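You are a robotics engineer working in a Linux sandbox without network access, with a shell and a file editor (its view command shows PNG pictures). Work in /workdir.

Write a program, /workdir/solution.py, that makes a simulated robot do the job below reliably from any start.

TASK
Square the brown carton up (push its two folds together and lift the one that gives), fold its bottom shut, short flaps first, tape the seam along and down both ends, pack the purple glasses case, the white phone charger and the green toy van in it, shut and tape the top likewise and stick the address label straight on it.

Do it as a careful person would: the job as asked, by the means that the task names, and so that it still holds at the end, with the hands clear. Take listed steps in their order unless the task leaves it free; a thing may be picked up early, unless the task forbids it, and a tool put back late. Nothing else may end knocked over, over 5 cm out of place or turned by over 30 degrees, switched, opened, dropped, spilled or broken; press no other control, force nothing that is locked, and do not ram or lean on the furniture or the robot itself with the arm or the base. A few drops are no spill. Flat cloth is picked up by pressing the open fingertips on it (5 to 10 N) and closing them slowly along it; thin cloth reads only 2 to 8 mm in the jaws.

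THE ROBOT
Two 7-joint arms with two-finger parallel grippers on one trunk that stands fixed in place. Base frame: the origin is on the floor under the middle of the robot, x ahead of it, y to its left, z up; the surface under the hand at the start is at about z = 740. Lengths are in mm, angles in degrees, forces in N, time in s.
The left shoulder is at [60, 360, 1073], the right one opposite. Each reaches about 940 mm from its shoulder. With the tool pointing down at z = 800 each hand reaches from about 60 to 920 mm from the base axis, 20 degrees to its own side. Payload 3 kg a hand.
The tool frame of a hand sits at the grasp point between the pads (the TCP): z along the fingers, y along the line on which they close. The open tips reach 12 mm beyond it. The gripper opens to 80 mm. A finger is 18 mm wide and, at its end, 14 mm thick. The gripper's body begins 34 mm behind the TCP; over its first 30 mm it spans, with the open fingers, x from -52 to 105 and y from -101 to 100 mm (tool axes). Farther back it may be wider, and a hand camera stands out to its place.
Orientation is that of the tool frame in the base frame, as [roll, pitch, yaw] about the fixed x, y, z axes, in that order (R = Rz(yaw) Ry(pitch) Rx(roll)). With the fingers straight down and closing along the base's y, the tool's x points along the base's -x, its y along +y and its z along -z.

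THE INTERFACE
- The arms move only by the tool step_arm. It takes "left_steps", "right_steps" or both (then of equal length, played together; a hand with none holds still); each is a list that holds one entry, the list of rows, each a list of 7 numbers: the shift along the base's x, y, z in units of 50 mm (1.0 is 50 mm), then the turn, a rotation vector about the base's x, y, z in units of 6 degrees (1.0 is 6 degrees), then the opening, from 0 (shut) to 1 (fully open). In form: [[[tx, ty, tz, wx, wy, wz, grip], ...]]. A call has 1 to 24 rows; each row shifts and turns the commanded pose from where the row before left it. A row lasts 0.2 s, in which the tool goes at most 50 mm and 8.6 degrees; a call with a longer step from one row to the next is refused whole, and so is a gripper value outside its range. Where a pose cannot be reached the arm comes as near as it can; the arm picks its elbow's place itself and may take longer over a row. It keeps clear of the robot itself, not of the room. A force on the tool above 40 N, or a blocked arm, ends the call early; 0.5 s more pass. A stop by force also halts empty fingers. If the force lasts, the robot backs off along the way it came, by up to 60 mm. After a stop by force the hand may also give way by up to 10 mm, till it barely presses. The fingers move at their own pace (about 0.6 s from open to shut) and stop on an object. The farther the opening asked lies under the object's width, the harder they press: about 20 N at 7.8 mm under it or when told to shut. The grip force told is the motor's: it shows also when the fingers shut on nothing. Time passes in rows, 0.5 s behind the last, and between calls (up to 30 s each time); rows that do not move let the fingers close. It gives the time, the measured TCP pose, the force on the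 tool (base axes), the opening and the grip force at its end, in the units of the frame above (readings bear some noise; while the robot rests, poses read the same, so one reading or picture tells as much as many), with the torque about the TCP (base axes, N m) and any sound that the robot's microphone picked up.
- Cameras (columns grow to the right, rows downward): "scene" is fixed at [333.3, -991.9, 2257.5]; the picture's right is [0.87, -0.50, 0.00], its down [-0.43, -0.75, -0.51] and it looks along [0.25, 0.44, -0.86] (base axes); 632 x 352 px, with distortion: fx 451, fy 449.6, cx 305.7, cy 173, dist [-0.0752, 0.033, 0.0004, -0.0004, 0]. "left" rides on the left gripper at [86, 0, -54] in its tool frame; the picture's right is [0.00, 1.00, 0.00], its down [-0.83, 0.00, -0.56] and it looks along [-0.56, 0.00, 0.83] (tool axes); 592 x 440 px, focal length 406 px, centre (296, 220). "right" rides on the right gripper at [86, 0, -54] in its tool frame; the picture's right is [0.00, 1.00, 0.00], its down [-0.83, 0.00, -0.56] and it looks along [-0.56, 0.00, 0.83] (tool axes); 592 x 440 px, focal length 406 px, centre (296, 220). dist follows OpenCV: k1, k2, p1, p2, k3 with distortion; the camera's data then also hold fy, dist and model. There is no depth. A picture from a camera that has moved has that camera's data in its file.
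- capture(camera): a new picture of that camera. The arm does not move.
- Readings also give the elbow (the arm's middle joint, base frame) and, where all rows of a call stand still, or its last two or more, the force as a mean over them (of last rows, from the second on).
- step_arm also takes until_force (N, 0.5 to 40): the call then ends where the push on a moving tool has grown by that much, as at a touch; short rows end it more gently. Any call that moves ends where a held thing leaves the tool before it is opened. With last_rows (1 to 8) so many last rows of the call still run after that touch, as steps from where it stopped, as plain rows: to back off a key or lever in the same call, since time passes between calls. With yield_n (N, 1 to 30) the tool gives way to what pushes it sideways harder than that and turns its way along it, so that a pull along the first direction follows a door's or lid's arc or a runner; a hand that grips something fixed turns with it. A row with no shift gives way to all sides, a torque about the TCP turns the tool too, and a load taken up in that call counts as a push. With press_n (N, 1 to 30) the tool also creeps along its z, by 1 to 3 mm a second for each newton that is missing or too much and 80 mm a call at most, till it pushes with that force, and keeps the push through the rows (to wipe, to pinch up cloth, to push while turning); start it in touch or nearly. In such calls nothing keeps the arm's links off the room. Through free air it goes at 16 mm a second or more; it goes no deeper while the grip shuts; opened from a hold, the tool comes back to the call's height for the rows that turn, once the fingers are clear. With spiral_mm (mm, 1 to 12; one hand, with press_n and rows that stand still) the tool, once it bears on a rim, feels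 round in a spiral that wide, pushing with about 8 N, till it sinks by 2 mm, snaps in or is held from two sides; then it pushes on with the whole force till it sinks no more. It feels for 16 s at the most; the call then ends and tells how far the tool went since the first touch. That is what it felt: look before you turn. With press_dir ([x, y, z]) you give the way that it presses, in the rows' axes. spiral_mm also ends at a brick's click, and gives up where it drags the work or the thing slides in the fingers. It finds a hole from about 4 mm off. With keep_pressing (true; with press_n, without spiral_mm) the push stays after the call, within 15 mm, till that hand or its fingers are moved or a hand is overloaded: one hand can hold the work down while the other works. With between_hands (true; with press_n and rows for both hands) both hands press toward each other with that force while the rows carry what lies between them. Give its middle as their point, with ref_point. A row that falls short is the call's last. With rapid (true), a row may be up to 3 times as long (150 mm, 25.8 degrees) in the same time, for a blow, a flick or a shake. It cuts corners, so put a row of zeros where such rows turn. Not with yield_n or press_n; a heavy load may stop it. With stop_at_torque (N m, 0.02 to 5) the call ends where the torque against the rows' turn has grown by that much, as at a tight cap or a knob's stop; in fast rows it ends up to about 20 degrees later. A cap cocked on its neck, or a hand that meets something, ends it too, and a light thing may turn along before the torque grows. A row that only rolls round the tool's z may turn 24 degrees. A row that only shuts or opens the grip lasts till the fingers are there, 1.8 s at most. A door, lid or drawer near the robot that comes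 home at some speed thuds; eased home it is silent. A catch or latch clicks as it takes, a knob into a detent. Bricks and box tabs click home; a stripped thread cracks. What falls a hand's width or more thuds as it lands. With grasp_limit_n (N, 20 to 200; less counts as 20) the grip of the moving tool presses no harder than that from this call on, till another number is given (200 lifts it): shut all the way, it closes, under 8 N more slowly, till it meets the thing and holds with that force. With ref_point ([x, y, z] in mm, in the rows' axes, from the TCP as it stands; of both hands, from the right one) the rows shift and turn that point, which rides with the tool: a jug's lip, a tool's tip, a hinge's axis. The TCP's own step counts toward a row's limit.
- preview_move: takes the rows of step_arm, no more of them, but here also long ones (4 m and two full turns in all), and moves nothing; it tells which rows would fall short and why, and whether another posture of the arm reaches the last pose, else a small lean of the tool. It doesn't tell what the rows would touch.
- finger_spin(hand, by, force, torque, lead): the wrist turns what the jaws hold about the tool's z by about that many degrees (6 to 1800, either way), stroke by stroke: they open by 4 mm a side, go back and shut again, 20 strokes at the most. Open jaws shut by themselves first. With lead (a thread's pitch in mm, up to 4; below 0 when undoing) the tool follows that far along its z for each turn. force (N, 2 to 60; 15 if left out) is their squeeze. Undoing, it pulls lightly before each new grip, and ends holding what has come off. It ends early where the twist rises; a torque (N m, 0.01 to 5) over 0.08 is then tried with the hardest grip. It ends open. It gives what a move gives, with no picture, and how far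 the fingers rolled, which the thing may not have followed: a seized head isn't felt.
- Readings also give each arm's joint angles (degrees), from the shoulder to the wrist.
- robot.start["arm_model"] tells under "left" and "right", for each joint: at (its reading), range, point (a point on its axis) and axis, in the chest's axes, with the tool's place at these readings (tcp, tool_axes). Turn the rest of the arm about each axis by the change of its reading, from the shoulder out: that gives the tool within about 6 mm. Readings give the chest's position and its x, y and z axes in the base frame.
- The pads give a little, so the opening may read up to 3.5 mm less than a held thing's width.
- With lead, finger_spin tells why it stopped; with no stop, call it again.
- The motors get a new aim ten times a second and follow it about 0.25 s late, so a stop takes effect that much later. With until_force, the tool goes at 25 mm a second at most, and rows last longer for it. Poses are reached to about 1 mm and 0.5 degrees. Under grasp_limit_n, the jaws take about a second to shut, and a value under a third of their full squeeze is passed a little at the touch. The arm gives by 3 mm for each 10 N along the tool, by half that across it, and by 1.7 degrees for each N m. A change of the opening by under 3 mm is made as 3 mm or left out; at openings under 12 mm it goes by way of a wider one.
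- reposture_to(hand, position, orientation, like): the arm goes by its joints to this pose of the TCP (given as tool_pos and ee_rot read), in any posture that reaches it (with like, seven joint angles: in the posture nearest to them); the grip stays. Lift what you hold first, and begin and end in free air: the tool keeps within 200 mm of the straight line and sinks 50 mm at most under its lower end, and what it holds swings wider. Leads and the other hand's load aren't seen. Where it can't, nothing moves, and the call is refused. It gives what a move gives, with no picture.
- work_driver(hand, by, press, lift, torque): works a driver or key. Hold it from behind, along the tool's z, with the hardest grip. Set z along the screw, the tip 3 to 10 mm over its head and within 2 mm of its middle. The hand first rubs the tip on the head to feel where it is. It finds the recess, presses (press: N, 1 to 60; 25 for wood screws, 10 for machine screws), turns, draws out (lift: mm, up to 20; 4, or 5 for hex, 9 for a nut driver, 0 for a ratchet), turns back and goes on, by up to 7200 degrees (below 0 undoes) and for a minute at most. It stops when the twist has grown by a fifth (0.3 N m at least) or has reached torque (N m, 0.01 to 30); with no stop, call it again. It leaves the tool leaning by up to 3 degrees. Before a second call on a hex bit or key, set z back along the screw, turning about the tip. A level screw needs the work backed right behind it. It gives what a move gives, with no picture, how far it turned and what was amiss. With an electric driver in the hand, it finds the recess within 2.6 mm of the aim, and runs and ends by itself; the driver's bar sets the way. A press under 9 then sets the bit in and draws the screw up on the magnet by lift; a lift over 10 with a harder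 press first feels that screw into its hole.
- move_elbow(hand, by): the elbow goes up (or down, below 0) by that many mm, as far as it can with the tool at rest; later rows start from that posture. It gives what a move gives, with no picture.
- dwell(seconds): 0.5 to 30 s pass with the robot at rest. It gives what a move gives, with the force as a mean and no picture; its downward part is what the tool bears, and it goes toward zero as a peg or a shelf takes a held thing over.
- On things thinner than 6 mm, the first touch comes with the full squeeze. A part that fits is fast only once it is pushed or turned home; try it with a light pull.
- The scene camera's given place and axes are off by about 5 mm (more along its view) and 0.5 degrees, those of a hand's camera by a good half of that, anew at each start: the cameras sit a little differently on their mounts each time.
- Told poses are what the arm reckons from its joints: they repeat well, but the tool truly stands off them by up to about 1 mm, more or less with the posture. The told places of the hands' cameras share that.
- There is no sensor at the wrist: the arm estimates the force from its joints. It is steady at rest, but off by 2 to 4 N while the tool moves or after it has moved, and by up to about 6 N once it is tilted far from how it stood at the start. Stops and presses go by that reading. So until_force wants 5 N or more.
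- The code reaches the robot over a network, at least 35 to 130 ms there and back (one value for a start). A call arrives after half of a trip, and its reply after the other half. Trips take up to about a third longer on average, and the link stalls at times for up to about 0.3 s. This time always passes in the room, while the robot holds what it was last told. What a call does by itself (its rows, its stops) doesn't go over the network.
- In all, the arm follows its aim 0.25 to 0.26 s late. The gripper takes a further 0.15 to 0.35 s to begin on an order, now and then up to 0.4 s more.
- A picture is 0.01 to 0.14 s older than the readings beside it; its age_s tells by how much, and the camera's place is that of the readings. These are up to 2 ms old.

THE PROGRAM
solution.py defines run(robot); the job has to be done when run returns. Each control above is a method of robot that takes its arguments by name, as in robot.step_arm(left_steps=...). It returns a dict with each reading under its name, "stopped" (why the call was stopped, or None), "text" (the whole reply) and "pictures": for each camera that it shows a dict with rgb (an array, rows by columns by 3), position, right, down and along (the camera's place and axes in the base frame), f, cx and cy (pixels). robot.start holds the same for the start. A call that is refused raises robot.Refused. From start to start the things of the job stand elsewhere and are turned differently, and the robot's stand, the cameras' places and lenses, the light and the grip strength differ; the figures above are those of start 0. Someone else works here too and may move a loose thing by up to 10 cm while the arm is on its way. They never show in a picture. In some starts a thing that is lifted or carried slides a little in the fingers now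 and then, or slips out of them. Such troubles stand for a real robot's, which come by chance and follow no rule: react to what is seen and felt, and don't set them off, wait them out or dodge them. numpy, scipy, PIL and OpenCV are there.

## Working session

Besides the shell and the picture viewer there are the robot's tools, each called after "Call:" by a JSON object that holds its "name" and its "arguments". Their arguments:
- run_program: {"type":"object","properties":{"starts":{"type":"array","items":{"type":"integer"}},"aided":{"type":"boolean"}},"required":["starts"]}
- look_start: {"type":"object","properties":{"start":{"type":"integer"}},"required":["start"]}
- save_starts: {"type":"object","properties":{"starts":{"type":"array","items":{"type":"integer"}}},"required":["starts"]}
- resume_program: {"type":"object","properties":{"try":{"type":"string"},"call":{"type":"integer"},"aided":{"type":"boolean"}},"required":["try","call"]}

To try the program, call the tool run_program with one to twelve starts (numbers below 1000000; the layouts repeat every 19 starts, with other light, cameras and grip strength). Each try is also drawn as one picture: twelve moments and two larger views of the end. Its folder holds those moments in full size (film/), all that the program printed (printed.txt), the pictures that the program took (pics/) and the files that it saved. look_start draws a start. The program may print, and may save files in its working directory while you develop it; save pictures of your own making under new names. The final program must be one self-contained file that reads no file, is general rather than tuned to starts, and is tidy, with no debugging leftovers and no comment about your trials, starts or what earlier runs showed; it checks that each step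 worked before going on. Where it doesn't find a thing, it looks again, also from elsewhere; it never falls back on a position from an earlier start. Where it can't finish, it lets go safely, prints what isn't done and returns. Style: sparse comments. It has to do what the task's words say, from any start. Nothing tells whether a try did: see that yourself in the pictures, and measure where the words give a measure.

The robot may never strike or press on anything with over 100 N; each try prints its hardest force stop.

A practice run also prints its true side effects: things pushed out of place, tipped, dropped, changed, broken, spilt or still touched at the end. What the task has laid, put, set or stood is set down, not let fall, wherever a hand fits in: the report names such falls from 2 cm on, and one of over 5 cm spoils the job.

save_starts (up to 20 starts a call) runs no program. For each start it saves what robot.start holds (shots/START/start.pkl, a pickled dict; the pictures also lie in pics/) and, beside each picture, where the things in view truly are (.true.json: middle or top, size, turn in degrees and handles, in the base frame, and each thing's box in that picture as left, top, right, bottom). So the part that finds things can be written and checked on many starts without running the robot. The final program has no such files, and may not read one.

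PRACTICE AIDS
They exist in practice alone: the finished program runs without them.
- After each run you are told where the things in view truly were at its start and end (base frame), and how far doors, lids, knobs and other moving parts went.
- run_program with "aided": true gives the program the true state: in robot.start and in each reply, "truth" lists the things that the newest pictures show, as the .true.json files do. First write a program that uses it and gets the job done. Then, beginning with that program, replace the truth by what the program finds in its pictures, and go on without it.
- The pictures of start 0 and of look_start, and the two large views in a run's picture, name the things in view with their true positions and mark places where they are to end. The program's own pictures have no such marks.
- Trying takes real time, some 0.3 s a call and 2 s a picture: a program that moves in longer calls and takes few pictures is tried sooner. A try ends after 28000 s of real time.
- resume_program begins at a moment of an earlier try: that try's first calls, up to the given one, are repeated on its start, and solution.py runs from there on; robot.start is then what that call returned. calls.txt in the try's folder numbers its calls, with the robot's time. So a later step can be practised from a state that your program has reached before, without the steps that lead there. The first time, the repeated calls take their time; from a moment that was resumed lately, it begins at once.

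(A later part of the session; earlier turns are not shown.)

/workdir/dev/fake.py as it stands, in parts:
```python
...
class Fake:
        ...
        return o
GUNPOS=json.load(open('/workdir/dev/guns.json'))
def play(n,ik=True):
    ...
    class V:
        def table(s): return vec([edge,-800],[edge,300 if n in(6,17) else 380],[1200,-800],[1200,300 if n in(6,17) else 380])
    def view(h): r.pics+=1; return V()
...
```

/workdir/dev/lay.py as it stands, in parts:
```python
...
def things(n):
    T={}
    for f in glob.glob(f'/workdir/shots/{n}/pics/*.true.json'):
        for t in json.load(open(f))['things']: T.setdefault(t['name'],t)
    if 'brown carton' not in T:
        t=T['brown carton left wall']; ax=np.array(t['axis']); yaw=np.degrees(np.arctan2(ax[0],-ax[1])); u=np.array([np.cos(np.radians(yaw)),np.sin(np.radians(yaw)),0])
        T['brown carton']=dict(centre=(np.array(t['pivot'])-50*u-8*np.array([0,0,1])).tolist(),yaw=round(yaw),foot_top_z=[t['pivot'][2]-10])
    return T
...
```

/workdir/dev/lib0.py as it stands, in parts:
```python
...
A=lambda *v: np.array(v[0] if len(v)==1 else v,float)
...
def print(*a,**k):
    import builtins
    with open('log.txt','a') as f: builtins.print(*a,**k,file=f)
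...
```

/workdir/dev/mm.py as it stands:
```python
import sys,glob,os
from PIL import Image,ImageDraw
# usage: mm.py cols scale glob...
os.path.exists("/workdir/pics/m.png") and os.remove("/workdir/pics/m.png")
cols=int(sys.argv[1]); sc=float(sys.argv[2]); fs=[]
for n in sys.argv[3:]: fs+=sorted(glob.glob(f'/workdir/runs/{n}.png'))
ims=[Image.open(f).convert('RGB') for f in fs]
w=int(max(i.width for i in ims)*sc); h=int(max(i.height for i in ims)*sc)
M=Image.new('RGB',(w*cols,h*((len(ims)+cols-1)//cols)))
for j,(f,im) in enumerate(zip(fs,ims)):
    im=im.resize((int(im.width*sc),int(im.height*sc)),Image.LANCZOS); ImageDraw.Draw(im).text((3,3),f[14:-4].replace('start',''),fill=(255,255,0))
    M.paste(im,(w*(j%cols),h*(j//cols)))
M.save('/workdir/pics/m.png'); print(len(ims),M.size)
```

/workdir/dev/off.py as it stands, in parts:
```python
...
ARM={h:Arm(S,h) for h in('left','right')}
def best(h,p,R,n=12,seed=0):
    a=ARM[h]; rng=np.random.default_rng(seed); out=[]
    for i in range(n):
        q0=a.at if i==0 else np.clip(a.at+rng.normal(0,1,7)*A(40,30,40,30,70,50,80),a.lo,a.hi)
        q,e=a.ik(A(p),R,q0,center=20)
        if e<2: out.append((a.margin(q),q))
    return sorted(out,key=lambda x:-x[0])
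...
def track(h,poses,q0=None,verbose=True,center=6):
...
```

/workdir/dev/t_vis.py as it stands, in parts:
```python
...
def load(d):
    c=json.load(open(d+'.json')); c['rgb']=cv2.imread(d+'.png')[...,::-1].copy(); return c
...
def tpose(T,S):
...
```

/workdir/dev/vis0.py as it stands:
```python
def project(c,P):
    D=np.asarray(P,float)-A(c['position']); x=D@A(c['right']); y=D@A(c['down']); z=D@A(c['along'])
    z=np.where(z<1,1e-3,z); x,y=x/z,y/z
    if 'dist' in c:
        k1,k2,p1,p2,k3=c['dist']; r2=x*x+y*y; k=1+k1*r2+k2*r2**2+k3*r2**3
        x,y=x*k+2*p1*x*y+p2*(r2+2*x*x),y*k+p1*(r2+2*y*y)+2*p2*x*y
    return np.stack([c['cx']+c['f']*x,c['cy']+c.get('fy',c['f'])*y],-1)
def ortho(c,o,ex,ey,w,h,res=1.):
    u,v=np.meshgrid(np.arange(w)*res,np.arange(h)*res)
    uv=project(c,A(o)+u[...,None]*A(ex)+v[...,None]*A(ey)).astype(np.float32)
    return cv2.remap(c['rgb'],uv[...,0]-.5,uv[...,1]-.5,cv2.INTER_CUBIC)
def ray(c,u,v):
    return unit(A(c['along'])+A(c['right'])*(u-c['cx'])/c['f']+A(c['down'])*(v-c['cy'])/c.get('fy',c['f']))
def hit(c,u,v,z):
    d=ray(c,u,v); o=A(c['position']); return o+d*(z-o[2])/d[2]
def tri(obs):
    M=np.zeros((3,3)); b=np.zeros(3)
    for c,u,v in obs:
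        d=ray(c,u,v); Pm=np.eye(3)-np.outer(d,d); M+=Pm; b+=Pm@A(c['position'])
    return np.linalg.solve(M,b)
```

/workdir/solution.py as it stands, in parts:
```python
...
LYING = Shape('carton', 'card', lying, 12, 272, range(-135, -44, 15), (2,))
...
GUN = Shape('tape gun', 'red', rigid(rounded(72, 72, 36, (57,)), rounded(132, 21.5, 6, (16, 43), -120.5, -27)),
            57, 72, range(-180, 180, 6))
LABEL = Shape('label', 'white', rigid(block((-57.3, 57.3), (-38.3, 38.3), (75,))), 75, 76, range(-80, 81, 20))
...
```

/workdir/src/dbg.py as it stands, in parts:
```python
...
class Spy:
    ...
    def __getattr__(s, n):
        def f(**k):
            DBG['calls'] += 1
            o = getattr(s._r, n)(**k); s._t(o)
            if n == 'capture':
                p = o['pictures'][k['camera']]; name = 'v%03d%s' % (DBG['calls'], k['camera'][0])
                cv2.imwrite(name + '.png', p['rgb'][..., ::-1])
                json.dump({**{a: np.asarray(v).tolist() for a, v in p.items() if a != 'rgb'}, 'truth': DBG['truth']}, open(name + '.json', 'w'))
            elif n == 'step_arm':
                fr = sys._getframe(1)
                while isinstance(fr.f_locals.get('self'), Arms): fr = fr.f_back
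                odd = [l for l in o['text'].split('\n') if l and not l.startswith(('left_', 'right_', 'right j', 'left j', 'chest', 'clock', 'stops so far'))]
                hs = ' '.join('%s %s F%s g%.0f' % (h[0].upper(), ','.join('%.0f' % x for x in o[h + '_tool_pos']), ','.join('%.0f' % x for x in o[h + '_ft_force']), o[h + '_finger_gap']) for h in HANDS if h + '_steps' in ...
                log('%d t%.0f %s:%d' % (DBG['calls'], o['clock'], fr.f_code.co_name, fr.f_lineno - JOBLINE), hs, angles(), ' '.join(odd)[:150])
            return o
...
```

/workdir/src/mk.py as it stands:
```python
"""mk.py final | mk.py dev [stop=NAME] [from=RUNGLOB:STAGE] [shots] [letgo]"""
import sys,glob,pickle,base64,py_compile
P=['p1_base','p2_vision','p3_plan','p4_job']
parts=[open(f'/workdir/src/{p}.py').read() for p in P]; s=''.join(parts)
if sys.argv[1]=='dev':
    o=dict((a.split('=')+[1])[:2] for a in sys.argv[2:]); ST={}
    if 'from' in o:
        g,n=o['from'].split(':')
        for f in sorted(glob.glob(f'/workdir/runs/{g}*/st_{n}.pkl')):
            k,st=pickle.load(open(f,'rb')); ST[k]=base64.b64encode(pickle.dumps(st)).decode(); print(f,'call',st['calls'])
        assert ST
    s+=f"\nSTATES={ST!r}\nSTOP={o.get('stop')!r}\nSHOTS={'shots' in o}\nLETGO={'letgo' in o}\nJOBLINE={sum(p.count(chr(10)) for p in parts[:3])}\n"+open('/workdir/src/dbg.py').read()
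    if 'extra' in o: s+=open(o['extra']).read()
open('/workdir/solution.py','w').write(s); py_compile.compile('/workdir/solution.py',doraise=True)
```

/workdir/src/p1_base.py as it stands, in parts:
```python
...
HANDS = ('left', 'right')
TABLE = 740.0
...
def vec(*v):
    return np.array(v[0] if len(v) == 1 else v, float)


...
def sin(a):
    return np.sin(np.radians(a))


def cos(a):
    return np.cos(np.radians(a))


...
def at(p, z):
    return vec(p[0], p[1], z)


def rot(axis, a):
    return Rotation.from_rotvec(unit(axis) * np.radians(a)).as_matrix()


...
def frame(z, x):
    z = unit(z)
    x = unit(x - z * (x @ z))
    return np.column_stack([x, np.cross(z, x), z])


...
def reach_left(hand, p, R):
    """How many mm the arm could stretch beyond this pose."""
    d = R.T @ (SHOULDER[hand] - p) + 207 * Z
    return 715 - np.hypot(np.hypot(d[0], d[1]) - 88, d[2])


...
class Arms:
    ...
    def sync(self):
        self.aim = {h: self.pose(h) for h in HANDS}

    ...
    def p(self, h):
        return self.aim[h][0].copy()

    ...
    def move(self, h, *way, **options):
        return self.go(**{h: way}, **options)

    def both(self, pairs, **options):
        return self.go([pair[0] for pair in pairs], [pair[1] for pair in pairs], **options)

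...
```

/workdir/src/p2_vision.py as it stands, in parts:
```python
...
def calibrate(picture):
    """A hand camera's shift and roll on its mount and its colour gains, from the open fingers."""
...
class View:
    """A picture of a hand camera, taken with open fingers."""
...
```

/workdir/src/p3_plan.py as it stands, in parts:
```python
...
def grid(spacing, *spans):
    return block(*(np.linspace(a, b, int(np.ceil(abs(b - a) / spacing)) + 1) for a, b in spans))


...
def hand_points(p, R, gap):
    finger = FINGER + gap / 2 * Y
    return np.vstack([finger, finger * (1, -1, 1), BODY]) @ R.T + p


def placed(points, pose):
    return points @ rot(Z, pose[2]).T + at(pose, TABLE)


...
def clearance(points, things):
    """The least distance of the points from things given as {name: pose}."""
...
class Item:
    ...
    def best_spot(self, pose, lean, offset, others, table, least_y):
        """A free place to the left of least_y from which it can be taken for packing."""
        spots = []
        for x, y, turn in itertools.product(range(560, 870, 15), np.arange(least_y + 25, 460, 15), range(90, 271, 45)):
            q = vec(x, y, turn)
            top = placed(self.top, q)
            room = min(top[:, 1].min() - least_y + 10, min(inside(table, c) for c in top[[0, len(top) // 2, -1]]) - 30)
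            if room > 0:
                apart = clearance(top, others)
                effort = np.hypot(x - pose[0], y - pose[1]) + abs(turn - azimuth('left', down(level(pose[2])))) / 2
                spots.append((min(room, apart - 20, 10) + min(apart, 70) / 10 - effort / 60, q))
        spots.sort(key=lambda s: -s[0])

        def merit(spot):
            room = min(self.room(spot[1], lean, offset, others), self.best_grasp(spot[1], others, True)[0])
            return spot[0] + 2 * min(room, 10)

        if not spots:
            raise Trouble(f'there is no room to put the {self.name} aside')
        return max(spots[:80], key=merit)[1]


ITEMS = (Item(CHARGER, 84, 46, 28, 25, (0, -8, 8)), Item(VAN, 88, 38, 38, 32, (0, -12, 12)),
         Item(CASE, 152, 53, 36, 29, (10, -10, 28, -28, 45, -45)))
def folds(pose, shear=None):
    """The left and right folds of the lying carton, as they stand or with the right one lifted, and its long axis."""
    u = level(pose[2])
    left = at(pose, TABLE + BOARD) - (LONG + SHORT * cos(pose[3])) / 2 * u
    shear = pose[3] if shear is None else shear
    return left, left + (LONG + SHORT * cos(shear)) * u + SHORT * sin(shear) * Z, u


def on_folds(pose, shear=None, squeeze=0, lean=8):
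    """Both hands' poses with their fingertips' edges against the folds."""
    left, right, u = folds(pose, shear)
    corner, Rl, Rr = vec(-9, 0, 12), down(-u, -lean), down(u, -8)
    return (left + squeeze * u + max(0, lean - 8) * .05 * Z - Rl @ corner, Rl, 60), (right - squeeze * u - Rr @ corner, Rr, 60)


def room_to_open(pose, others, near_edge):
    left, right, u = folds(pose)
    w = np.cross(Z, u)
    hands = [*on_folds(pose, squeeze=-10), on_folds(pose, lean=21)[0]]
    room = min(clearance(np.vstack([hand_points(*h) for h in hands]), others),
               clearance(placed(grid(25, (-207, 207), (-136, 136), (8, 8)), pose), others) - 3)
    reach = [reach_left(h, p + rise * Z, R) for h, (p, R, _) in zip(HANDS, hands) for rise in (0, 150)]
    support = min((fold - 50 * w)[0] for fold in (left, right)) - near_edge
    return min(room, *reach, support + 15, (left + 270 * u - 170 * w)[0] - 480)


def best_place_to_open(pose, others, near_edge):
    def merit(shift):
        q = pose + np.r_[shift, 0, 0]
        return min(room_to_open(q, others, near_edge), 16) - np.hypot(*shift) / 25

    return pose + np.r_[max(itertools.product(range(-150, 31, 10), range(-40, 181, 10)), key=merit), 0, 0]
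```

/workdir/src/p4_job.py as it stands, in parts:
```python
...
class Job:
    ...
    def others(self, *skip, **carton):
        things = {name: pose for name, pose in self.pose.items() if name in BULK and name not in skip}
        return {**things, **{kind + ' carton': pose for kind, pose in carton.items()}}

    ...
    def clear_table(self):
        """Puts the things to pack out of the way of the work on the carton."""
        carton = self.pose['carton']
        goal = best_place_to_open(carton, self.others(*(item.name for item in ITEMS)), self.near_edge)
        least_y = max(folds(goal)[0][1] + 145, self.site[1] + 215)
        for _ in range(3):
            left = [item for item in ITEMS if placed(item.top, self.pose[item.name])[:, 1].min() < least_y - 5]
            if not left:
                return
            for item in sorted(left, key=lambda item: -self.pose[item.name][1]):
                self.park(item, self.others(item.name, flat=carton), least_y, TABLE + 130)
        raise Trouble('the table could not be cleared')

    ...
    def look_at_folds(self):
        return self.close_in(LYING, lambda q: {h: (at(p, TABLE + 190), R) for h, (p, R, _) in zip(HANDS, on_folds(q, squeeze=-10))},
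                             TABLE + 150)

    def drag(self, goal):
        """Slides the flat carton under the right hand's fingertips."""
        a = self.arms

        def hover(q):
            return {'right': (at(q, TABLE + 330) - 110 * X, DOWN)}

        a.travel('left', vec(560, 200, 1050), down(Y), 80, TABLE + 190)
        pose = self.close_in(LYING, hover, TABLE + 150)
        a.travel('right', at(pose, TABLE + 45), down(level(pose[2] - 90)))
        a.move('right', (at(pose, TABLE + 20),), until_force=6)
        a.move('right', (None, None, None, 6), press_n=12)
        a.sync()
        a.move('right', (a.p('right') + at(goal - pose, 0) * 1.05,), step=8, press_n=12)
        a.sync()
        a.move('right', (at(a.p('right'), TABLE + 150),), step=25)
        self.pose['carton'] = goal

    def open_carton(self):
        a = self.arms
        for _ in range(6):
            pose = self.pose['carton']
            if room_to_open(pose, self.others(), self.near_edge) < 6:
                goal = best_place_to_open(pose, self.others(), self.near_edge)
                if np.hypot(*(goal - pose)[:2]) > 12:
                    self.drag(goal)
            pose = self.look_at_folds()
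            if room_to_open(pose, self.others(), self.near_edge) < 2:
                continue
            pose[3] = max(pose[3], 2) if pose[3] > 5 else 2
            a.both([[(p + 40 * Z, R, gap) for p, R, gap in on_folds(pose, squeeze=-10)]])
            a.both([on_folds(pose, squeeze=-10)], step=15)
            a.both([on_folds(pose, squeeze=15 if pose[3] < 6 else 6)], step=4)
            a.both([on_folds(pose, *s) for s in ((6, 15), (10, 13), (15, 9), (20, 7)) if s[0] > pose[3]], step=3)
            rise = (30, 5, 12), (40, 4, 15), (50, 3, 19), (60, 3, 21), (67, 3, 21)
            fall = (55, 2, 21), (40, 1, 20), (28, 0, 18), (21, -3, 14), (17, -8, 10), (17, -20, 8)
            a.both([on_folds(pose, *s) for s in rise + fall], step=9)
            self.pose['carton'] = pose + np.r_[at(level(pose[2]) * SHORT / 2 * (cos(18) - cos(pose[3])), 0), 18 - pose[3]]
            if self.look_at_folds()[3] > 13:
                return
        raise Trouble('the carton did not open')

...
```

```bash
cd /workdir; cat > /tmp/a.py <<'E'
exec(open('/workdir/dev/off.py').read())
a=ARM['right']; print(a.lo,a.hi)
for x in (630,585,560,526,490):
    R=frame(X*np.cos(np.radians(45))-Z*np.sin(np.radians(45)),x=-Y)
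    o=best('right',A(x,-327,802),R,n=20)
    print(x,[ (round(m),np.round(q).astype(int).tolist()) for m,q in o[:2]])
    r=track('right',[(A(700,-450,930),frame(-Z,x=-Y)),(A(x-5,-327,930),R),(A(x,-327,802),R)],verbose=False); print('    ',r[-1])
E
python3 /tmp/a.py; grep -n -i "pinch\|up \|joint" runs/031_start9/log.txt runs/016_start9/log.txt runs/019_start9/log.txt | head; ls runs/031_start9 runs/016_start9; head -c 600 runs/031_start9/calls.txt
```

```text
[-164.  -99. -164.    6. -164.  -33. -209.] [164.  99. 164. 174. 164. 179. 119.]
630 [(19, [-97, -78, 113, 130, 145, 41, -168]), (19, [82, 75, -66, 130, 145, 39, -170])]
     (array([ -15.8,   26.2,   28.1,  144.7,   35.3,  -31.7, -119.5]), np.float64(73.03573328908031))
585 [(15, [-90, -78, 113, 138, 149, 43, -168]), (15, [-90, -77, 114, 138, 149, 43, -168])]
     (array([  -3. ,   15.2,   19.2,  156.5,   55.3,  -31.1, -139.1]), np.float64(70.58654607052571))
560 [(13, [-81, 68, 66, 143, -151, 47, 4]), (13, [-86, -77, 114, 142, 151, 44, -168])]
     (array([ -33.7,   15.9,   49.3,  159.2,   42.1,  -32.8, -119.8]), np.float64(141.66723932358877))
526 [(11, [96, -65, -114, 149, -153, 48, 9]), (10, [-80, -77, 115, 148, 154, 45, -168])]
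     (array([ 124. ,  -33.8, -120.7,  155.4,   28.9,  -32.7, -133. ]), np.float64(85.04248425665172))
490 [(7, [-74, -77, 116, 154, 157, 45, -168]), (7, [-74, -77, 116, 154, 157, 45, -168])]
     (array([ -81.1,  -64. ,  115.3,  152.3,  158.5,   39.5, -182.6]), np.float64(0.10423228442397914))
runs/031_start9/log.txt:2:pinch t47.8 L [ 559  197 1049] [-0.4 -0.4  0.7] R [ 634 -335  856] [-0.4 -1.   1.7] bbf=-15 ftf=2 ltf=-2 W=2.0 f [ 732. -177.  789.] -91.0
runs/031_start9/log.txt:3:up t51.9 L [ 559  197 1049] [ 0.1 -0.9 -0.3] R [ 700 -304 1022] [ 1.  -0.4  1.3] bbf=-3 W=29.1 f [ 617. -169.  898.] -90.0
runs/031_start9/log.txt:6:pinch t64.1 L [675 -15 988] [-1.2  0.3  1.8] R [ 646 -205  988] [1.1 0.2 1.6]  W=26.8 f [620. -34. 876.] -90.0
runs/016_start9/log.txt:7:pinch L [ 559  197 1049] [0.1 0.9 1.9] R [ 635 -266  853] [-0.6 -0.7  0.7] bbf=-16 ftf=2 W=2.0 in [719.0, -176.0, 884.0] -91.0
runs/019_start9/log.txt:2:pinch L [687 -20 992] [-0.8  1.   0.3] R [ 687 -261  992] [ 1.6 -0.7  0.3] bbf=-2 W=26.9 f [645. -66. 876.] -89.0
runs/019_start9/log.txt:7:pinch L [686  12 992] [-1.3  1.6  0.6] R [ 691 -230  992] [ 1.4 -2.   0.8] bbf=-2 W=44.2 f [626. -50. 876.] -89.0
runs/019_start9/log.txt:13:pinch L [688  13 992] [0.4 0.5 1.6] R [ 689 -228  993] [ 0.4 -2.5  2.1] bbf=-2 W=59.4 f [614. -66. 876.] -89.0
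runs/016_start9:
a1.json
a1.png
a2.json
a2.png
b1.json
b1.png
b2.json
b2.png
calls.txt
film
film.png
log.txt
pics
printed.txt
solution.py

runs/031_start9:
a2.json
a2.png
a3.json
a3.png
a4.json
a4.png
a5.json
a5.png
calls.txt
film
film.png
log.txt
pics
printed.txt
solution.py
1 1.8 s step_arm
2 3.2 s step_arm
3 5.3 s step_arm
4 8.2 s step_arm
5 10.9 s step_arm
6 14.9 s step_arm
7 17.9 s step_arm
8 20.3 s step_arm
9 24.5 s step_arm
10 27.6 s step_arm
11 30.2 s step_arm
12 34.0 s step_arm
13 35.8 s step_arm
14 39.1 s step_arm
15 44.0 s step_arm
16 45.6 s step_arm
17 47.8 s step_arm
18 51.9 s step_arm
19 54.1 s step_arm
20 55.7 s step_arm
21 58.7 s step_arm
22 61.7 s step_arm
23 64.1 s step_arm
24 69.2 s step_arm
25 71.2 s step_arm
26 76.0 s step_arm
27 78.0 s step_arm
28 81.0 s step_arm
29 84.9 s step_arm
30 88.9 s step_arm
31 95.2 s step_arm
32 97.0 s step_arm
33 99
```

```bash
cd /workdir; sed -i 's/top\[:, 1\].min() - least_y + 10/top[:, 1].min() - least_y + 4/' src/p3_plan.py
python3 - <<'E'
s=open('/workdir/src/dbg.py').read()
s=s.replace("o[h + '_finger_gap']) for h in HANDS if h + '_steps' in k)","o[h + '_finger_gap']) + (' q' + ','.join('%.0f' % x for x in o[h + '_joint angles']) if JOINTS else '') for h in HANDS if h + '_steps' in k)").replace("DBG = {","JOINTS = True\nDBG = {")
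open('/workdir/src/dbg.py','w').write(s)
E
cat > /workdir/dev/fk.sh <<'E'
cd /workdir; (python3 dev/fake.py noik 0 1 2 3 4 5 6 7 8 9 > /tmp/f1 &  python3 dev/fake.py noik 10 11 12 13 14 15 16 17 18 > /tmp/f2; wait); cat /tmp/f1 /tmp/f2 | grep -v -e " hands " -e "left table" -e " reach 2" -e times
E
bash dev/fk.sh
```

```text
layout 0
  parked {'glasses case': array([620., 213.,  90.]), 'charger': array([815., 318., 135.])}
  carton [ 722. -310.  -98.    2.] -> [ 713. -246.  -98.   18.] site [ 640. -130.    0.]
   make room pick:115 left label 2 [778.  45. 769.]
   make room pick:116 left label 2 [778.  45. 769.]
   make room pick:119 left label -0 [778.  45. 783.]
layout 1
  parked {'glasses case': array([695., 140., 180.]), 'toy van': array([605., 275., 225.])}
  carton [ 768. -314.  -80.    2.] -> [ 717. -300.  -80.   18.] site [ 640. -130.    0.]
layout 2
  parked {'glasses case': array([770., 251., 270.]), 'charger': array([665., 311., 180.])}
  carton [ 680. -273.  -85.    2.] -> [ 670. -179.  -85.   18.] site [ 640. -130.    0.]
   make room pick:115 left label 4 [779. 201. 769.]
   make room pick:116 left label 4 [779. 201. 769.]
layout 3
  parked {'glasses case': array([665., 200., 270.]), 'charger': array([740., 305., 135.])}
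  carton [ 735. -270.  -90.    2.] -> [ 685. -246.  -90.   18.] site [ 640. -130.    0.]
   pack the van pick:115 left label -1 [817. 189. 772.]
   pack the van pick:116 left label -1 [817. 189. 772.]
layout 4
  parked {'glasses case': array([755., 306., 135.]), 'charger': array([635., 306., 180.])}
  carton [ 669. -299.  -89.    2.] -> [ 659. -215.  -89.   18.] site [ 640. -130.    0.]
layout 5
  parked {'toy van': array([830., 320., 180.]), 'charger': array([605., 155., 270.])}
  carton [ 735. -270.  -90.    2.] -> [ 685. -246.  -90.   18.] site [ 640. -130.    0.]
layout 6
  parked {'glasses case': array([710., 200., 180.])}
  carton [ 735. -370.  -90.    2.] -> [ 685. -346.  -90.   18.] site [ 640. -205.    0.]
   pack the van pick:115 left label 5 [777.  71. 772.]
   pack the van pick:116 left label 5 [777.  71. 772.]
   pack the van pick:119 left label 3 [777.  71. 786.]
layout 7
  parked {'glasses case': array([665., 294., 180.])}
  carton [ 701. -297. -107.    2.] -> [ 682. -233. -107.   18.] site [ 640. -130.    0.]
layout 8
  parked {'glasses case': array([665., 304., 180.]), 'toy van': array([770., 169.,  90.])}
  carton [ 720. -279. -110.    2.] -> [ 671. -235. -110.   18.] site [ 640. -168.    0.]
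   open the carton open_carton:199 left label 4 [750. -18. 754.]
layout 9
  parked {'glasses case': array([770., 290., 180.])}
  carton [ 735. -270.  -90.    2.] -> [ 675. -256.  -90.   18.] site [ 640. -130.    0.]
layout 10
  parked {'glasses case': array([620., 260., 225.]), 'toy van': array([785., 275.,  90.])}
  carton [ 753. -311.  -81.    2.] -> [ 703. -297.  -81.   18.] site [ 640. -130.    0.]
layout 11
  TROUBLE make room there is no room to put the toy van aside
layout 12
  parked {'glasses case': array([725., 310., 180.]), 'charger': array([800., 220., 270.])}
  carton [ 667. -305.  -92.    2.] -> [ 667. -211.  -92.   18.] site [ 640. -175.    0.]
layout 13
  parked {'glasses case': array([860., 305., 135.])}
  TROUBLE open the carton the carton did not open
layout 14
  parked {'glasses case': array([650., 260.,  90.])}
  carton [ 694. -204.  -85.    2.] -> [ 694. -200.  -85.   18.] site [ 679. -130.    0.]
   open the carton open_carton:195 right tape gun 6 [ 713. -421.  760.]
   pack the van pick:115 left label 4 [836. 256. 772.]
   pack the van pick:116 left label 4 [836. 256. 772.]
layout 15
  parked {'glasses case': array([620., 265., 225.]), 'charger': array([815., 220.,  90.])}
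  carton [ 735. -320.  -90.    2.] -> [ 685. -296.  -90.   18.] site [ 640. -155.    0.]
layout 16
  parked {'glasses case': array([785., 275., 135.])}
  carton [ 730. -303.  -64.    2.] -> [ 708. -270.  -64.   18.] site [ 640. -130.    0.]
   pack the van pick:115 left label 4 [734. 132. 772.]
   pack the van pick:116 left label 4 [734. 132. 772.]
   pack the van pick:119 left label 4 [737. 132. 785.]
layout 17
  parked {'toy van': array([605., 215.,  90.]), 'charger': array([725., 230., 135.])}
  carton [ 735. -370.  -90.    2.] -> [ 685. -346.  -90.   18.] site [ 640. -205.    0.]
layout 18
  parked {'glasses case': array([620., 215., 225.]), 'charger': array([800., 275., 135.])}
  carton [ 717. -348.  -80.    2.] -> [ 666. -334.  -80.   18.] site [ 640. -130.    0.]
```

```bash
cd /workdir; cat > /tmp/b.py <<'E'
import sys; sys.argv=sys.argv[:1]
exec(open('/workdir/dev/fake.py').read())
def terms(pose, others, near_edge):
    left, right, u = folds(pose); w = np.cross(Z, u)
    hands = [*on_folds(pose, squeeze=-10), on_folds(pose, lean=21)[0]]
    o={}
    for n,q in others.items():
        o[n]=[round(clearance(hand_points(*h),{n:q})) for h in hands]+[round(clearance(placed(grid(25, (-207, 207), (-136, 136), (8, 8)), pose), {n:q}) - 3)]
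    o['reach']=[round(reach_left(h, p + rise * Z, R)) for h, (p, R, _) in zip(HANDS, hands) for rise in (0, 150)]
    o['support']=round(min((fold - 50 * w)[0] for fold in (left, right)) - near_edge+15); o['stand']=round((left + 270 * u - 170 * w)[0] - 480)
    return o
for n in (13,11,14,8):
    T=things(n); c=tpose(T,LYING)
    if str(n) in GUNPOS: T['red tape gun']=dict(centre=GUNPOS[str(n)][:2]+[769],yaw=GUNPOS[str(n)][2])
    else: T['red tape gun']=dict(centre=at(c,769)+rot(Z,c[2]+90)@vec(14,-326,0),yaw=c[2]+100)
    O={S.name:tpose(T,S) for S in (GUN,LABEL)}; e=590 if n==14 else 541
    g=best_place_to_open(c,O,e); print(n,O,'\n ',c,terms(c,O,e),'\n ',g,terms(g,O,e))
for n in (0,3,7,13,14,16):
    T=things(n); c=tpose(T,LYING); g=GUNPOS[str(n)]; print(n,rot(Z,-c[2]-90)@(at(g,0)-at(c,0)),g[2]-c[2])
E
python3 /tmp/b.py; python3 dev/mm.py 2 .7 '035_start32/L1' '035_start32/R1' '036_start11/film/*0*' | head
```

```text
13 {'tape gun': array([ 798., -576.,   11.]), 'label': array([797., 100.,  -6.])} 
  [ 705. -259. -111.    2.] {'tape gun': [99, 44, 99, 27], 'label': [-23, 99, -30, 94], 'reach': [-35, -27, 221, 231], 'support': 58, 'stand': 43} 
  [ 655. -279. -111.    2.] {'tape gun': [99, 68, 99, 48], 'label': [0, 99, -5, 96], 'reach': [-1, 7, 263, 274], 'support': 8, 'stand': -7}
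11 {'tape gun': array([ 674., -527.,    0.]), 'label': array([885.,  97.,  -6.])} 
  [ 683. -211. -100.    2.] {'tape gun': [99, -8, 99, 48], 'label': [29, 99, 21, 68], 'reach': [52, 62, 204, 214], 'support': 72, 'stand': 24} 
  [ 673.  -31. -100.    2.] {'tape gun': [99, 99, 99, 96], 'label': [30, 99, 32, 11], 'reach': [120, 130, 216, 227], 'support': 62, 'stand': 14}
14 {'tape gun': array([ 917., -482.,    5.]), 'label': array([952., 202., -10.])} 
  [ 694. -204.  -85.    2.] {'tape gun': [99, 7, 99, 51], 'label': [99, 99, 99, 96], 'reach': [104, 116, 130, 138], 'support': 52, 'stand': 51} 
  [ 674. -204.  -85.    2.] {'tape gun': [99, 17, 99, 65], 'label': [99, 99, 99, 96], 'reach': [122, 133, 149, 157], 'support': 32, 'stand': 31}
8 {'tape gun': array([ 656., -588.,  -10.]), 'label': array([894.,  23.,   9.])} 
  [ 720. -279. -110.    2.] {'tape gun': [99, -8, 99, 48], 'label': [-2, 99, 3, 67], 'reach': [-53, -45, 197, 207], 'support': 77, 'stand': 58} 
  [ 670. -239. -110.    2.] {'tape gun': [99, 26, 99, 68], 'label': [9, 99, 6, 47], 'reach': [9, 18, 254, 265], 'support': 27, 'stand': 8}
0 [  88. -298.    0.] 90.0
3 [  14. -326.    0.] 100.0
7 [ 152. -315.    0.] 107.0
13 [ 176. -287.    0.] 122.0
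14 [ 164. -305.    0.] 90.0
16 [-121. -320.    0.] 63.0
13 (896, 2156)
```

```bash
cd /workdir; python3 - <<'E'
s=open('src/p3_plan.py').read()
s=s[:s.index("def room_to_open")]+'''def room_at_folds(pose, others, lean=8):
    hands = [*on_folds(pose, squeeze=-10), on_folds(pose, lean=lean)[0]]
    reach = [reach_left(h, p + rise * Z, R) for h, (p, R, _) in zip(HANDS, hands) for rise in (0, 150)]
    return min(clearance(np.vstack([hand_points(*h) for h in hands]), others), *reach,
               clearance(placed(grid(25, (-207, 207), (-136, 136), (8, 8)), pose), others) - 3)


def place_to_take(pose, others, near_edge):
    """The nearest place for the flat carton where both hands have room at its folds."""
    def merit(q):
        return min(room_at_folds(q, others), q[0] - near_edge - 65, 16) - np.hypot(*(q - pose)[:2]) / 15

    return max((pose + (x, y, 0, 0) for x in range(-120, 31, 10) for y in range(-40, 101, 10)), key=merit)


def place_to_open(pose, others, near_edge):
    """A place near by where the flat carton lies square to the table and can be opened and stood up."""
    def merit(q):
        room = min(room_at_folds(q, others, 21), room_at_folds((pose + q) / 2, others) + 4, q[0] - near_edge - 80, 16)
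        return room - abs(q[1] - pose[1]) / 15 - abs(q[0] - 720) / 10

    return max((vec(x, pose[1] + y, -90, pose[3]) for x in range(660, 731, 10) for y in range(-40, 81, 10)), key=merit)
'''
open('src/p3_plan.py','w').write(s)
s=open('src/p4_job.py').read()
s=s.replace("""        goal = best_place_to_open(carton, self.others(*(item.name for item in ITEMS)), self.near_edge)
        least_y = max(folds(goal)[0][1] + 145, self.site[1] + 215)
""","""        fixed = self.others(*(item.name for item in ITEMS))
        taken = place_to_take(carton, fixed, self.near_edge)
        opened = place_to_open(taken, fixed, self.near_edge)
        least_y = max(folds(taken)[0][1] + 145, folds(opened)[0][1] + 145, self.site[1] + 215)
""")
s=s.replace("""        a.move('right', (at(pose, TABLE + 20),), until_force=6)
        a.move('right', (None, None, None, 6), press_n=12)
        a.sync()
        a.move('right', (a.p('right') + at(goal - pose, 0) * 1.05,), step=8, press_n=12)
        a.sync()
        a.move('right', (at(a.p('right'), TABLE + 150),), step=25)
""","""        a.move('right', (at(pose, TABLE + 14),), step=6)
        a.move('right', (at(pose + (goal - pose) * 1.1, TABLE + 14),), step=8)
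        a.move('right', (at(a.p('right'), TABLE + 150),), step=25)
""")
old=s[s.index("            if room_to_open(pose, self.others(), self.near_edge) < 6:"):s.index("            a.both([on_folds(pose, squeeze=15")]
s=s.replace(old,"""            if room_at_folds(pose, self.others()) < 7:
                goal = place_to_take(pose, self.others(), self.near_edge)
                if np.hypot(*(goal - pose)[:2]) > 5:
                    self.drag(goal)
            pose = self.look_at_folds()
            if room_at_folds(pose, self.others()) < 2:
                continue
            pose[3] = pose[3] if pose[3] > 5 else 2
            a.both([[(p + 40 * Z, R, gap) for p, R, gap in on_folds(pose, squeeze=-10)]])
            a.both([on_folds(pose, squeeze=-10)], step=15)
            a.both([on_folds(pose, squeeze=4)], step=4)
            start, pose = pose, place_to_open(pose, self.others(), self.near_edge)
            a.both([on_folds(start + (pose - start) * k, squeeze=4) for k in (.25, .5, .75, 1)], step=8, turn=3)
""")
open('src/p4_job.py','w').write(s)
s=open('dev/fake.py').read()
s=s.replace("300 if n in(6,17) else 380","LEFT[n]").replace("GUNPOS=json","LEFT=json.load(open('/workdir/dev/left.json'))\nGUNPOS=json")
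s=s.replace("centre=at(c,769)+rot(Z,c[2]+90)@vec(14,-326,0),yaw=c[2]+100","centre=at(c,769)+vec(14+(c[2]+90)*-1,-326,0),yaw=5")
open('dev/fake.py','w').write(s)
E
cat > /tmp/c.py <<'E'
exec(open('/workdir/dev/t_vis.py').read().split("if __name__")[0])
L=[]
for n in range(19):
    c=load(f'/workdir/shots/{n}/pics/000_left'); v=View(c,calibrate(c)); t=v.table(); L.append(round(float(t[:,1].max())))
print(L); json.dump(L,open('/workdir/dev/left.json','w'))
E
python3 /tmp/c.py; bash dev/fk.sh
```

```text
[379, 380, 383, 380, 380, 382, 282, 380, 379, 379, 382, 432, 381, 430, 476, 330, 384, 610, 331]
layout 0
  parked {'glasses case': array([620., 215.,  90.]), 'charger': array([830., 290.,  90.])}
  carton [ 722. -310.  -98.    2.] -> [ 720. -246.  -90.   18.] site [ 640. -130.    0.]
   make room pick:115 left label 2 [778.  45. 769.]
   make room pick:116 left label 2 [778.  45. 769.]
   make room pick:119 left label -0 [778.  45. 783.]
layout 1
  parked {'glasses case': array([665., 313., 180.]), 'toy van': array([605., 178., 270.])}
  carton [ 768. -314.  -80.    2.] -> [ 720. -240.  -90.   18.] site [ 640. -130.    0.]
layout 2
  parked {'glasses case': array([770., 262., 270.]), 'charger': array([635., 322., 180.])}
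  carton [ 680. -273.  -85.    2.] -> [ 700. -169.  -90.   18.] site [ 640. -130.    0.]
   make room pick:115 left label 4 [779. 201. 769.]
   make room pick:116 left label 4 [779. 201. 769.]
layout 3
  parked {'glasses case': array([665., 200., 270.]), 'charger': array([740., 305., 135.])}
  carton [ 735. -270.  -90.    2.] -> [ 690. -246.  -90.   18.] site [ 640. -130.    0.]
   pack the van pick:115 left label -1 [817. 189. 772.]
   pack the van pick:116 left label -1 [817. 189. 772.]
layout 4
  parked {'glasses case': array([755., 306., 135.]), 'charger': array([635., 306., 180.])}
  carton [ 669. -299.  -89.    2.] -> [ 660. -215.  -90.   18.] site [ 640. -130.    0.]
layout 5
  parked {'toy van': array([830., 320., 180.]), 'charger': array([605., 155., 270.])}
  carton [ 735. -270.  -90.    2.] -> [ 690. -246.  -90.   18.] site [ 640. -130.    0.]
layout 6
  parked {'glasses case': array([710., 200., 180.])}
  carton [ 735. -370.  -90.    2.] -> [ 690. -336.  -90.   18.] site [ 640. -205.    0.]
   pack the van pick:115 left label 5 [777.  71. 772.]
   pack the van pick:116 left label 5 [777.  71. 772.]
   pack the van pick:119 left label 3 [777.  71. 786.]
layout 7
  parked {'glasses case': array([665., 293., 180.])}
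  carton [ 701. -297. -107.    2.] -> [ 710. -253.  -90.   18.] site [ 640. -130.    0.]
layout 8
  parked {'glasses case': array([665., 311., 180.]), 'toy van': array([770., 161.,  90.])}
  carton [ 720. -279. -110.    2.] -> [ 700. -255.  -90.   18.] site [ 640. -168.    0.]
layout 9
  parked {'glasses case': array([770., 290., 180.])}
  carton [ 735. -270.  -90.    2.] -> [ 680. -256.  -90.   18.] site [ 640. -130.    0.]
layout 10
  parked {'glasses case': array([665., 289., 180.]), 'toy van': array([800., 274.,  90.]), 'charger': array([680., 184., 270.])}
  carton [ 753. -311.  -81.    2.] -> [ 720. -217.  -90.   18.] site [ 640. -130.    0.]
layout 11
  parked {'glasses case': array([830., 304.,  90.]), 'toy van': array([740., 274., 270.]), 'charger': array([605., 274., 225.])}
  carton [ 683. -211. -100.    2.] -> [ 680. -127.  -90.   18.] site [ 640. -130.    0.]
layout 12
  parked {'glasses case': array([785., 320., 180.]), 'charger': array([800., 215., 270.])}
  carton [ 667. -305.  -92.    2.] -> [ 660. -201.  -90.   18.] site [ 640. -175.    0.]
layout 13
  parked {'glasses case': array([860., 356., 135.])}
  carton [ 705. -259. -111.    2.] -> [ 670. -255.  -90.   18.] site [ 640. -130.    0.]
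layout 14
  parked {'glasses case': array([665., 351., 225.])}
  carton [ 694. -204.  -85.    2.] -> [ 700. -200.  -90.   18.] site [ 679. -130.    0.]
   pack the van pick:115 left label 4 [836. 256. 772.]
   pack the van pick:116 left label 4 [836. 256. 772.]
layout 15
  parked {'glasses case': array([665., 265., 180.]), 'charger': array([815., 220.,  90.])}
  carton [ 735. -320.  -90.    2.] -> [ 690. -296.  -90.   18.] site [ 640. -155.    0.]
layout 16
  parked {'glasses case': array([680., 317., 180.]), 'toy van': array([785., 242., 180.])}
  carton [ 730. -303.  -64.    2.] -> [ 660. -219.  -90.   18.] site [ 640. -130.    0.]
layout 17
  parked {'toy van': array([695., 245.,  90.]), 'charger': array([605., 185.,  90.])}
  carton [ 735. -370.  -90.    2.] -> [ 690. -336.  -90.   18.] site [ 640. -205.    0.]
layout 18
  parked {'glasses case': array([620., 217., 225.]), 'toy van': array([725., 157., 225.]), 'charger': array([800., 262., 135.])}
  carton [ 717. -348.  -80.    2.] -> [ 720. -244.  -90.   18.] site [ 640. -130.    0.]
```

```bash
cd /workdir; python3 - <<'E'
import json
L=json.load(open('dev/left.json')); L[17]=282; json.dump(L,open('dev/left.json','w'))
E
python3 dev/fake.py noik 17 | head -4; python3 src/mk.py dev shots
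```

```text
layout 17
  parked {'toy van': array([665., 215., 180.]), 'charger': array([800., 215., 180.])}
  carton [ 735. -370.  -90.    2.] -> [ 690. -336.  -90.   18.] site [ 640. -205.    0.]
  times [3, 43, 39, 18, 21, 44, 21, 79, 26, 18, 40, 35, 36, 59, 79, 18, 45] 623 calls 252 pics 38
```

Call:
{"name": "run_program", "arguments": {"starts": [9,13,17], "aided": true}}

```text
start 9: the program ran to its end; ended at 136 s after 89 calls; force stops 0; side effects: none; picture: runs/038_start9/film.png
truly, at the start (base frame, mm): brown carton middle [735.0, -185.0, 742.0], turned -90.0 degrees; purple glasses case middle [675.0, 5.0, 758.0], turned 2.0 degrees; brown carton inside top [690.0, -185.0, 828.0], turned -90.0 degrees; white phone charger middle [598.0, 195.0, 754.0], turned 123.0 degrees; green toy van middle [699.0, 145.0, 759.0], turned -99.0 degrees; address label middle [875.0, 55.0, 815.0], turned -90.0 degrees; brown carton back bottom flap middle [641.0, -355.0, 752.0], turned to 0.0 degrees (shut 90.0, open 0.0); brown carton right bottom flap middle [645.0, -390.0, 745.0], turned to -0.0 degrees (shut 90.0, open 0.0); brown carton back wall middle [735.0, -355.0, 752.0], turned to 178.0 degrees (shut 90.0, open 0.0); brown carton right wall middle [735.0, -391.0, 745.0], turned to 2.0 degrees (shut 90.0, open 0.0); brown carton front bottom flap middle [641.0, -185.0, 742.0], turned to 0.0 degrees (shut 90.0, open 0.0); brown carton left bottom flap middle [645.0, -150.0, 749.0], turned to 0.0 degrees (shut 90.0, open 0.0); brown carton back top flap middle [829.0, -355.0, 752.0], turned to 0.0 degrees (shut 90.0, open 0.0); brown carton right top flap middle [825.0, -390.0, 745.0], turned to -0.0 degrees (shut 90.0, open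 0.0); red tape gun middle [749.0, -596.0, 769.0], turned 10.0 degrees; brown carton left wall middle [735.0, -150.0, 749.0], turned to 2.0 degrees (shut 90.0, open 0.0)
truly, at the end (base frame, mm): brown carton middle [608.0, -53.0, 876.0], turned -90.0 degrees; purple glasses case middle [786.0, 260.0, 758.0], turned -45.0 degrees; white phone charger middle [598.0, 195.0, 754.0], turned 123.0 degrees; green toy van middle [699.0, 145.0, 759.0], turned -99.0 degrees; address label middle [875.0, 55.0, 815.0], turned -90.0 degrees; brown carton left bottom flap middle [649.0, -8.0, 966.0], turned to -0.0 degrees (shut 90.0, open 0.0); brown carton front bottom flap middle [608.0, -53.0, 970.0], turned to 0.1 degrees (shut 90.0, open 0.0); brown carton right bottom flap middle [644.0, -250.0, 966.0], turned to -0.6 degrees (shut 90.0, open 0.0); brown carton back bottom flap middle [685.0, -206.0, 970.0], turned to -0.0 degrees (shut 90.0, open 0.0); brown carton left wall middle [649.0, -8.0, 876.0], turned to 25.7 degrees (shut 90.0, open 0.0); brown carton right wall middle [645.0, -250.0, 876.0], turned to 25.7 degrees (shut 90.0, open 0.0); brown carton back wall middle [685.0, -206.0, 876.0], turned to 154.3 degrees (shut 90.0, open 0.0); brown carton left top flap middle [650.0, -8.0, 787.0], turned to -1.3 degrees (shut 90.0, open 0.0); brown carton front top flap middle [609.0, -53.0, 783.0], turned to 1.2 degrees (shut 90.0, open 0.0); brown carton right top flap middle [645.0, -250.0, 787.0], turned to 1.1 degrees (shut 90.0, open 0.0)
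truly, parts that move: brown carton back bottom flap turns from 90 (shut) to 0 (open) degrees: 0 at the start, -14.8 to 0 on the way, -0 at the end; brown carton right bottom flap turns from 90 (shut) to 0 (open) degrees: -0 at the start, -0.6 to 0.1 on the way, -0.6 at the end; brown carton back wall turns from 90 (shut) to 0 (open) degrees: 178 at the start, 123.2 to 178 on the way, 154.3 at the end; brown carton right wall turns from 90 (shut) to 0 (open) degrees: 2 at the start, 2 to 56.8 on the way, 25.7 at the end; brown carton front bottom flap turns from 90 (shut) to 0 (open) degrees: 0 at the start, 0 to 0.1 on the way, 0.1 at the end; brown carton left bottom flap turns from 90 (shut) to 0 (open) degrees: 0 at the start, 0 to 0 on the way, -0 at the end; brown carton back top flap turns from 90 (shut) to 0 (open) degrees: 0 at the start, -0.8 to 0 on the way, -0.2 at the end; brown carton right top flap turns from 90 (shut) to 0 (open) degrees: -0 at the start, -0 to 1.1 on the way, 1.1 at the end
FAILED square the carton could not be located

start 13: the program ran to its end; ended at 126 s after 83 calls; force stops 0; side effects: none; picture: runs/038_start13/film.png
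truly, at the start (base frame, mm): brown carton middle [735.0, -180.0, 742.0], turned -111.0 degrees; purple glasses case middle [659.0, 89.0, 758.0], turned 126.0 degrees; brown carton inside top [693.0, -164.0, 828.0], turned -111.0 degrees; white phone charger middle [743.0, 290.0, 754.0], turned -79.0 degrees; green toy van middle [632.0, 232.0, 759.0], turned -151.0 degrees; address label middle [797.0, 100.0, 815.0], turned -96.0 degrees; brown carton back bottom flap middle [587.0, -305.0, 752.0], turned to 0.0 degrees (shut 90.0, open 0.0); brown carton front bottom flap middle [647.0, -146.0, 742.0], turned to 0.0 degrees (shut 90.0, open 0.0); brown carton left bottom flap middle [663.0, -115.0, 749.0], turned to 0.0 degrees (shut 90.0, open 0.0); brown carton back wall middle [675.0, -338.0, 752.0], turned to 178.0 degrees (shut 90.0, open 0.0); label feeder middle [823.0, 98.0, 777.0], turned -96.0 degrees; brown carton left wall middle [747.0, -147.0, 749.0], turned to 2.0 degrees (shut 90.0, open 0.0); brown carton back top flap middle [762.0, -372.0, 752.0], turned to 0.0 degrees (shut 90.0, open 0.0); brown carton front top flap middle [822.0, -213.0, 742.0], turned to 0.0 degrees (shut 90.0, open 0.0); brown carton left top flap middle [831.0, -178.0, 749.0], turned to 0.0 degrees (shut 90.0, open 0.0)
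truly, at the end (base frame, mm): brown carton middle [610.0, -51.0, 876.0], turned -90.0 degrees; purple glasses case middle [858.0, 352.0, 758.0], turned 135.0 degrees; brown carton inside top [697.0, -52.0, 921.0], turned -90.0 degrees; white phone charger middle [743.0, 290.0, 754.0], turned -79.0 degrees; green toy van middle [632.0, 232.0, 759.0], turned -151.0 degrees; address label middle [797.0, 100.0, 815.0], turned -96.0 degrees; brown carton left bottom flap middle [651.0, -8.0, 966.0], turned to 0.0 degrees (shut 90.0, open 0.0); brown carton front bottom flap middle [610.0, -51.0, 970.0], turned to 0.1 degrees (shut 90.0, open 0.0); brown carton right bottom flap middle [644.0, -250.0, 966.0], turned to -1.5 degrees (shut 90.0, open 0.0); brown carton back bottom flap middle [686.0, -206.0, 970.0], turned to -0.1 degrees (shut 90.0, open 0.0); brown carton left wall middle [651.0, -8.0, 876.0], turned to 25.2 degrees (shut 90.0, open 0.0); brown carton right wall middle [645.0, -250.0, 876.0], turned to 25.2 degrees (shut 90.0, open 0.0); brown carton back wall middle [685.0, -206.0, 876.0], turned to 154.8 degrees (shut 90.0, open 0.0); brown carton left top flap middle [651.0, -7.0, 787.0], turned to -1.3 degrees (shut 90.0, open 0.0); brown carton front top flap middle [611.0, -51.0, 783.0], turned to 1.4 degrees (shut 90.0, open 0.0); brown carton right top flap middle [646.0, -249.0, 787.0], turned to 0.8 degrees (shut 90.0, open 0.0)
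truly, parts that move: brown carton back bottom flap turns from 90 (shut) to 0 (open) degrees: 0 at the start, -11.4 to 0 on the way, -0.1 at the end; brown carton front bottom flap turns from 90 (shut) to 0 (open) degrees: 0 at the start, 0 to 0.1 on the way, 0.1 at the end; brown carton left bottom flap turns from 90 (shut) to 0 (open) degrees: 0 at the start, 0 to 0 on the way, 0 at the end; brown carton back wall turns from 90 (shut) to 0 (open) degrees: 178 at the start, 123.1 to 178 on the way, 154.8 at the end; brown carton left wall turns from 90 (shut) to 0 (open) degrees: 2 at the start, 2 to 56.9 on the way, 25.2 at the end; brown carton back top flap turns from 90 (shut) to 0 (open) degrees: 0 at the start, -0.5 to 0 on the way, -0.2 at the end; brown carton front top flap turns from 90 (shut) to 0 (open) degrees: 0 at the start, 0 to 1.7 on the way, 1.4 at the end; brown carton left top flap turns from 90 (shut) to 0 (open) degrees: 0 at the start, -1.3 to 0 on the way, -1.3 at the end
FAILED square the carton could not be located

start 17: the program ran to its end; ended at 42 s after 26 calls; force stops 0; side effects: none; picture: runs/038_start17/film.png
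truly, at the start (base frame, mm): brown carton middle [735.0, -285.0, 742.0], turned -90.0 degrees; purple glasses case middle [737.0, 104.0, 758.0], turned -166.0 degrees; brown carton inside top [690.0, -285.0, 828.0], turned -90.0 degrees; white phone charger middle [680.0, -72.0, 754.0], turned -105.0 degrees; green toy van middle [781.0, -38.0, 759.0], turned -8.0 degrees; address label middle [875.0, -45.0, 815.0], turned -90.0 degrees; brown carton back bottom flap middle [641.0, -455.0, 752.0], turned to 0.0 degrees (shut 90.0, open 0.0); brown carton front bottom flap middle [641.0, -285.0, 742.0], turned to 0.0 degrees (shut 90.0, open 0.0); brown carton back wall middle [735.0, -455.0, 752.0], turned to 178.0 degrees (shut 90.0, open 0.0); brown carton left bottom flap middle [645.0, -250.0, 749.0], turned to 0.0 degrees (shut 90.0, open 0.0); brown carton left wall middle [735.0, -250.0, 749.0], turned to 2.0 degrees (shut 90.0, open 0.0); brown carton back top flap middle [829.0, -455.0, 752.0], turned to 0.0 degrees (shut 90.0, open 0.0); red tape gun middle [749.0, -696.0, 769.0], turned 10.0 degrees; brown carton front top flap middle [829.0, -285.0, 742.0], turned to 0.0 degrees (shut 90.0, open 0.0)
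truly, at the end (base frame, mm): brown carton middle [735.0, -285.0, 742.0], turned -90.0 degrees; purple glasses case middle [737.0, 104.0, 758.0], turned -166.0 degrees; brown carton inside top [690.0, -285.0, 828.0], turned -90.0 degrees; white phone charger middle [680.0, -72.0, 754.0], turned -105.0 degrees; green toy van middle [781.0, -38.0, 759.0], turned -8.0 degrees; address label middle [875.0, -45.0, 815.0], turned -90.0 degrees; label feeder middle [901.0, -45.0, 777.0], turned -90.0 degrees; brown carton left wall middle [735.0, -250.0, 749.0], turned to 2.0 degrees (shut 90.0, open 0.0); brown carton left top flap middle [825.0, -250.0, 749.0], turned to 0.0 degrees (shut 90.0, open 0.0); brown carton left bottom flap middle [645.0, -250.0, 749.0], turned to 0.0 degrees (shut 90.0, open 0.0); brown carton front top flap middle [829.0, -285.0, 742.0], turned to 0.0 degrees (shut 90.0, open 0.0); brown carton front bottom flap middle [641.0, -285.0, 742.0], turned to 0.0 degrees (shut 90.0, open 0.0); brown carton back bottom flap middle [641.0, -455.0, 752.0], turned to 0.0 degrees (shut 90.0, open 0.0)
truly, parts that move: brown carton back bottom flap turns from 90 (shut) to 0 (open) degrees: 0 at the start, 0 to 0 on the way, 0 at the end; brown carton front bottom flap turns from 90 (shut) to 0 (open) degrees: 0 at the start, 0 to 0 on the way, 0 at the end; brown carton back wall turns from 90 (shut) to 0 (open) degrees: 178 at the start, 178 to 178 on the way, 178 at the end; brown carton left bottom flap turns from 90 (shut) to 0 (open) degrees: 0 at the start, 0 to 0 on the way, 0 at the end; brown carton left wall turns from 90 (shut) to 0 (open) degrees: 2 at the start, 2 to 2 on the way, 2 at the end; brown carton back top flap turns from 90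 (shut) to 0 (open) degrees: 0 at the start, 0 to 0 on the way, 0 at the end; brown carton front top flap turns from 90 (shut) to 0 (open) degrees: 0 at the start, 0 to 0 on the way, 0 at the end; brown carton left top flap turns from 90 (shut) to 0 (open) degrees: 0 at the start, 0 to 0 on the way, 0 at the end
FAILED clear_table the toy van could not be located
```

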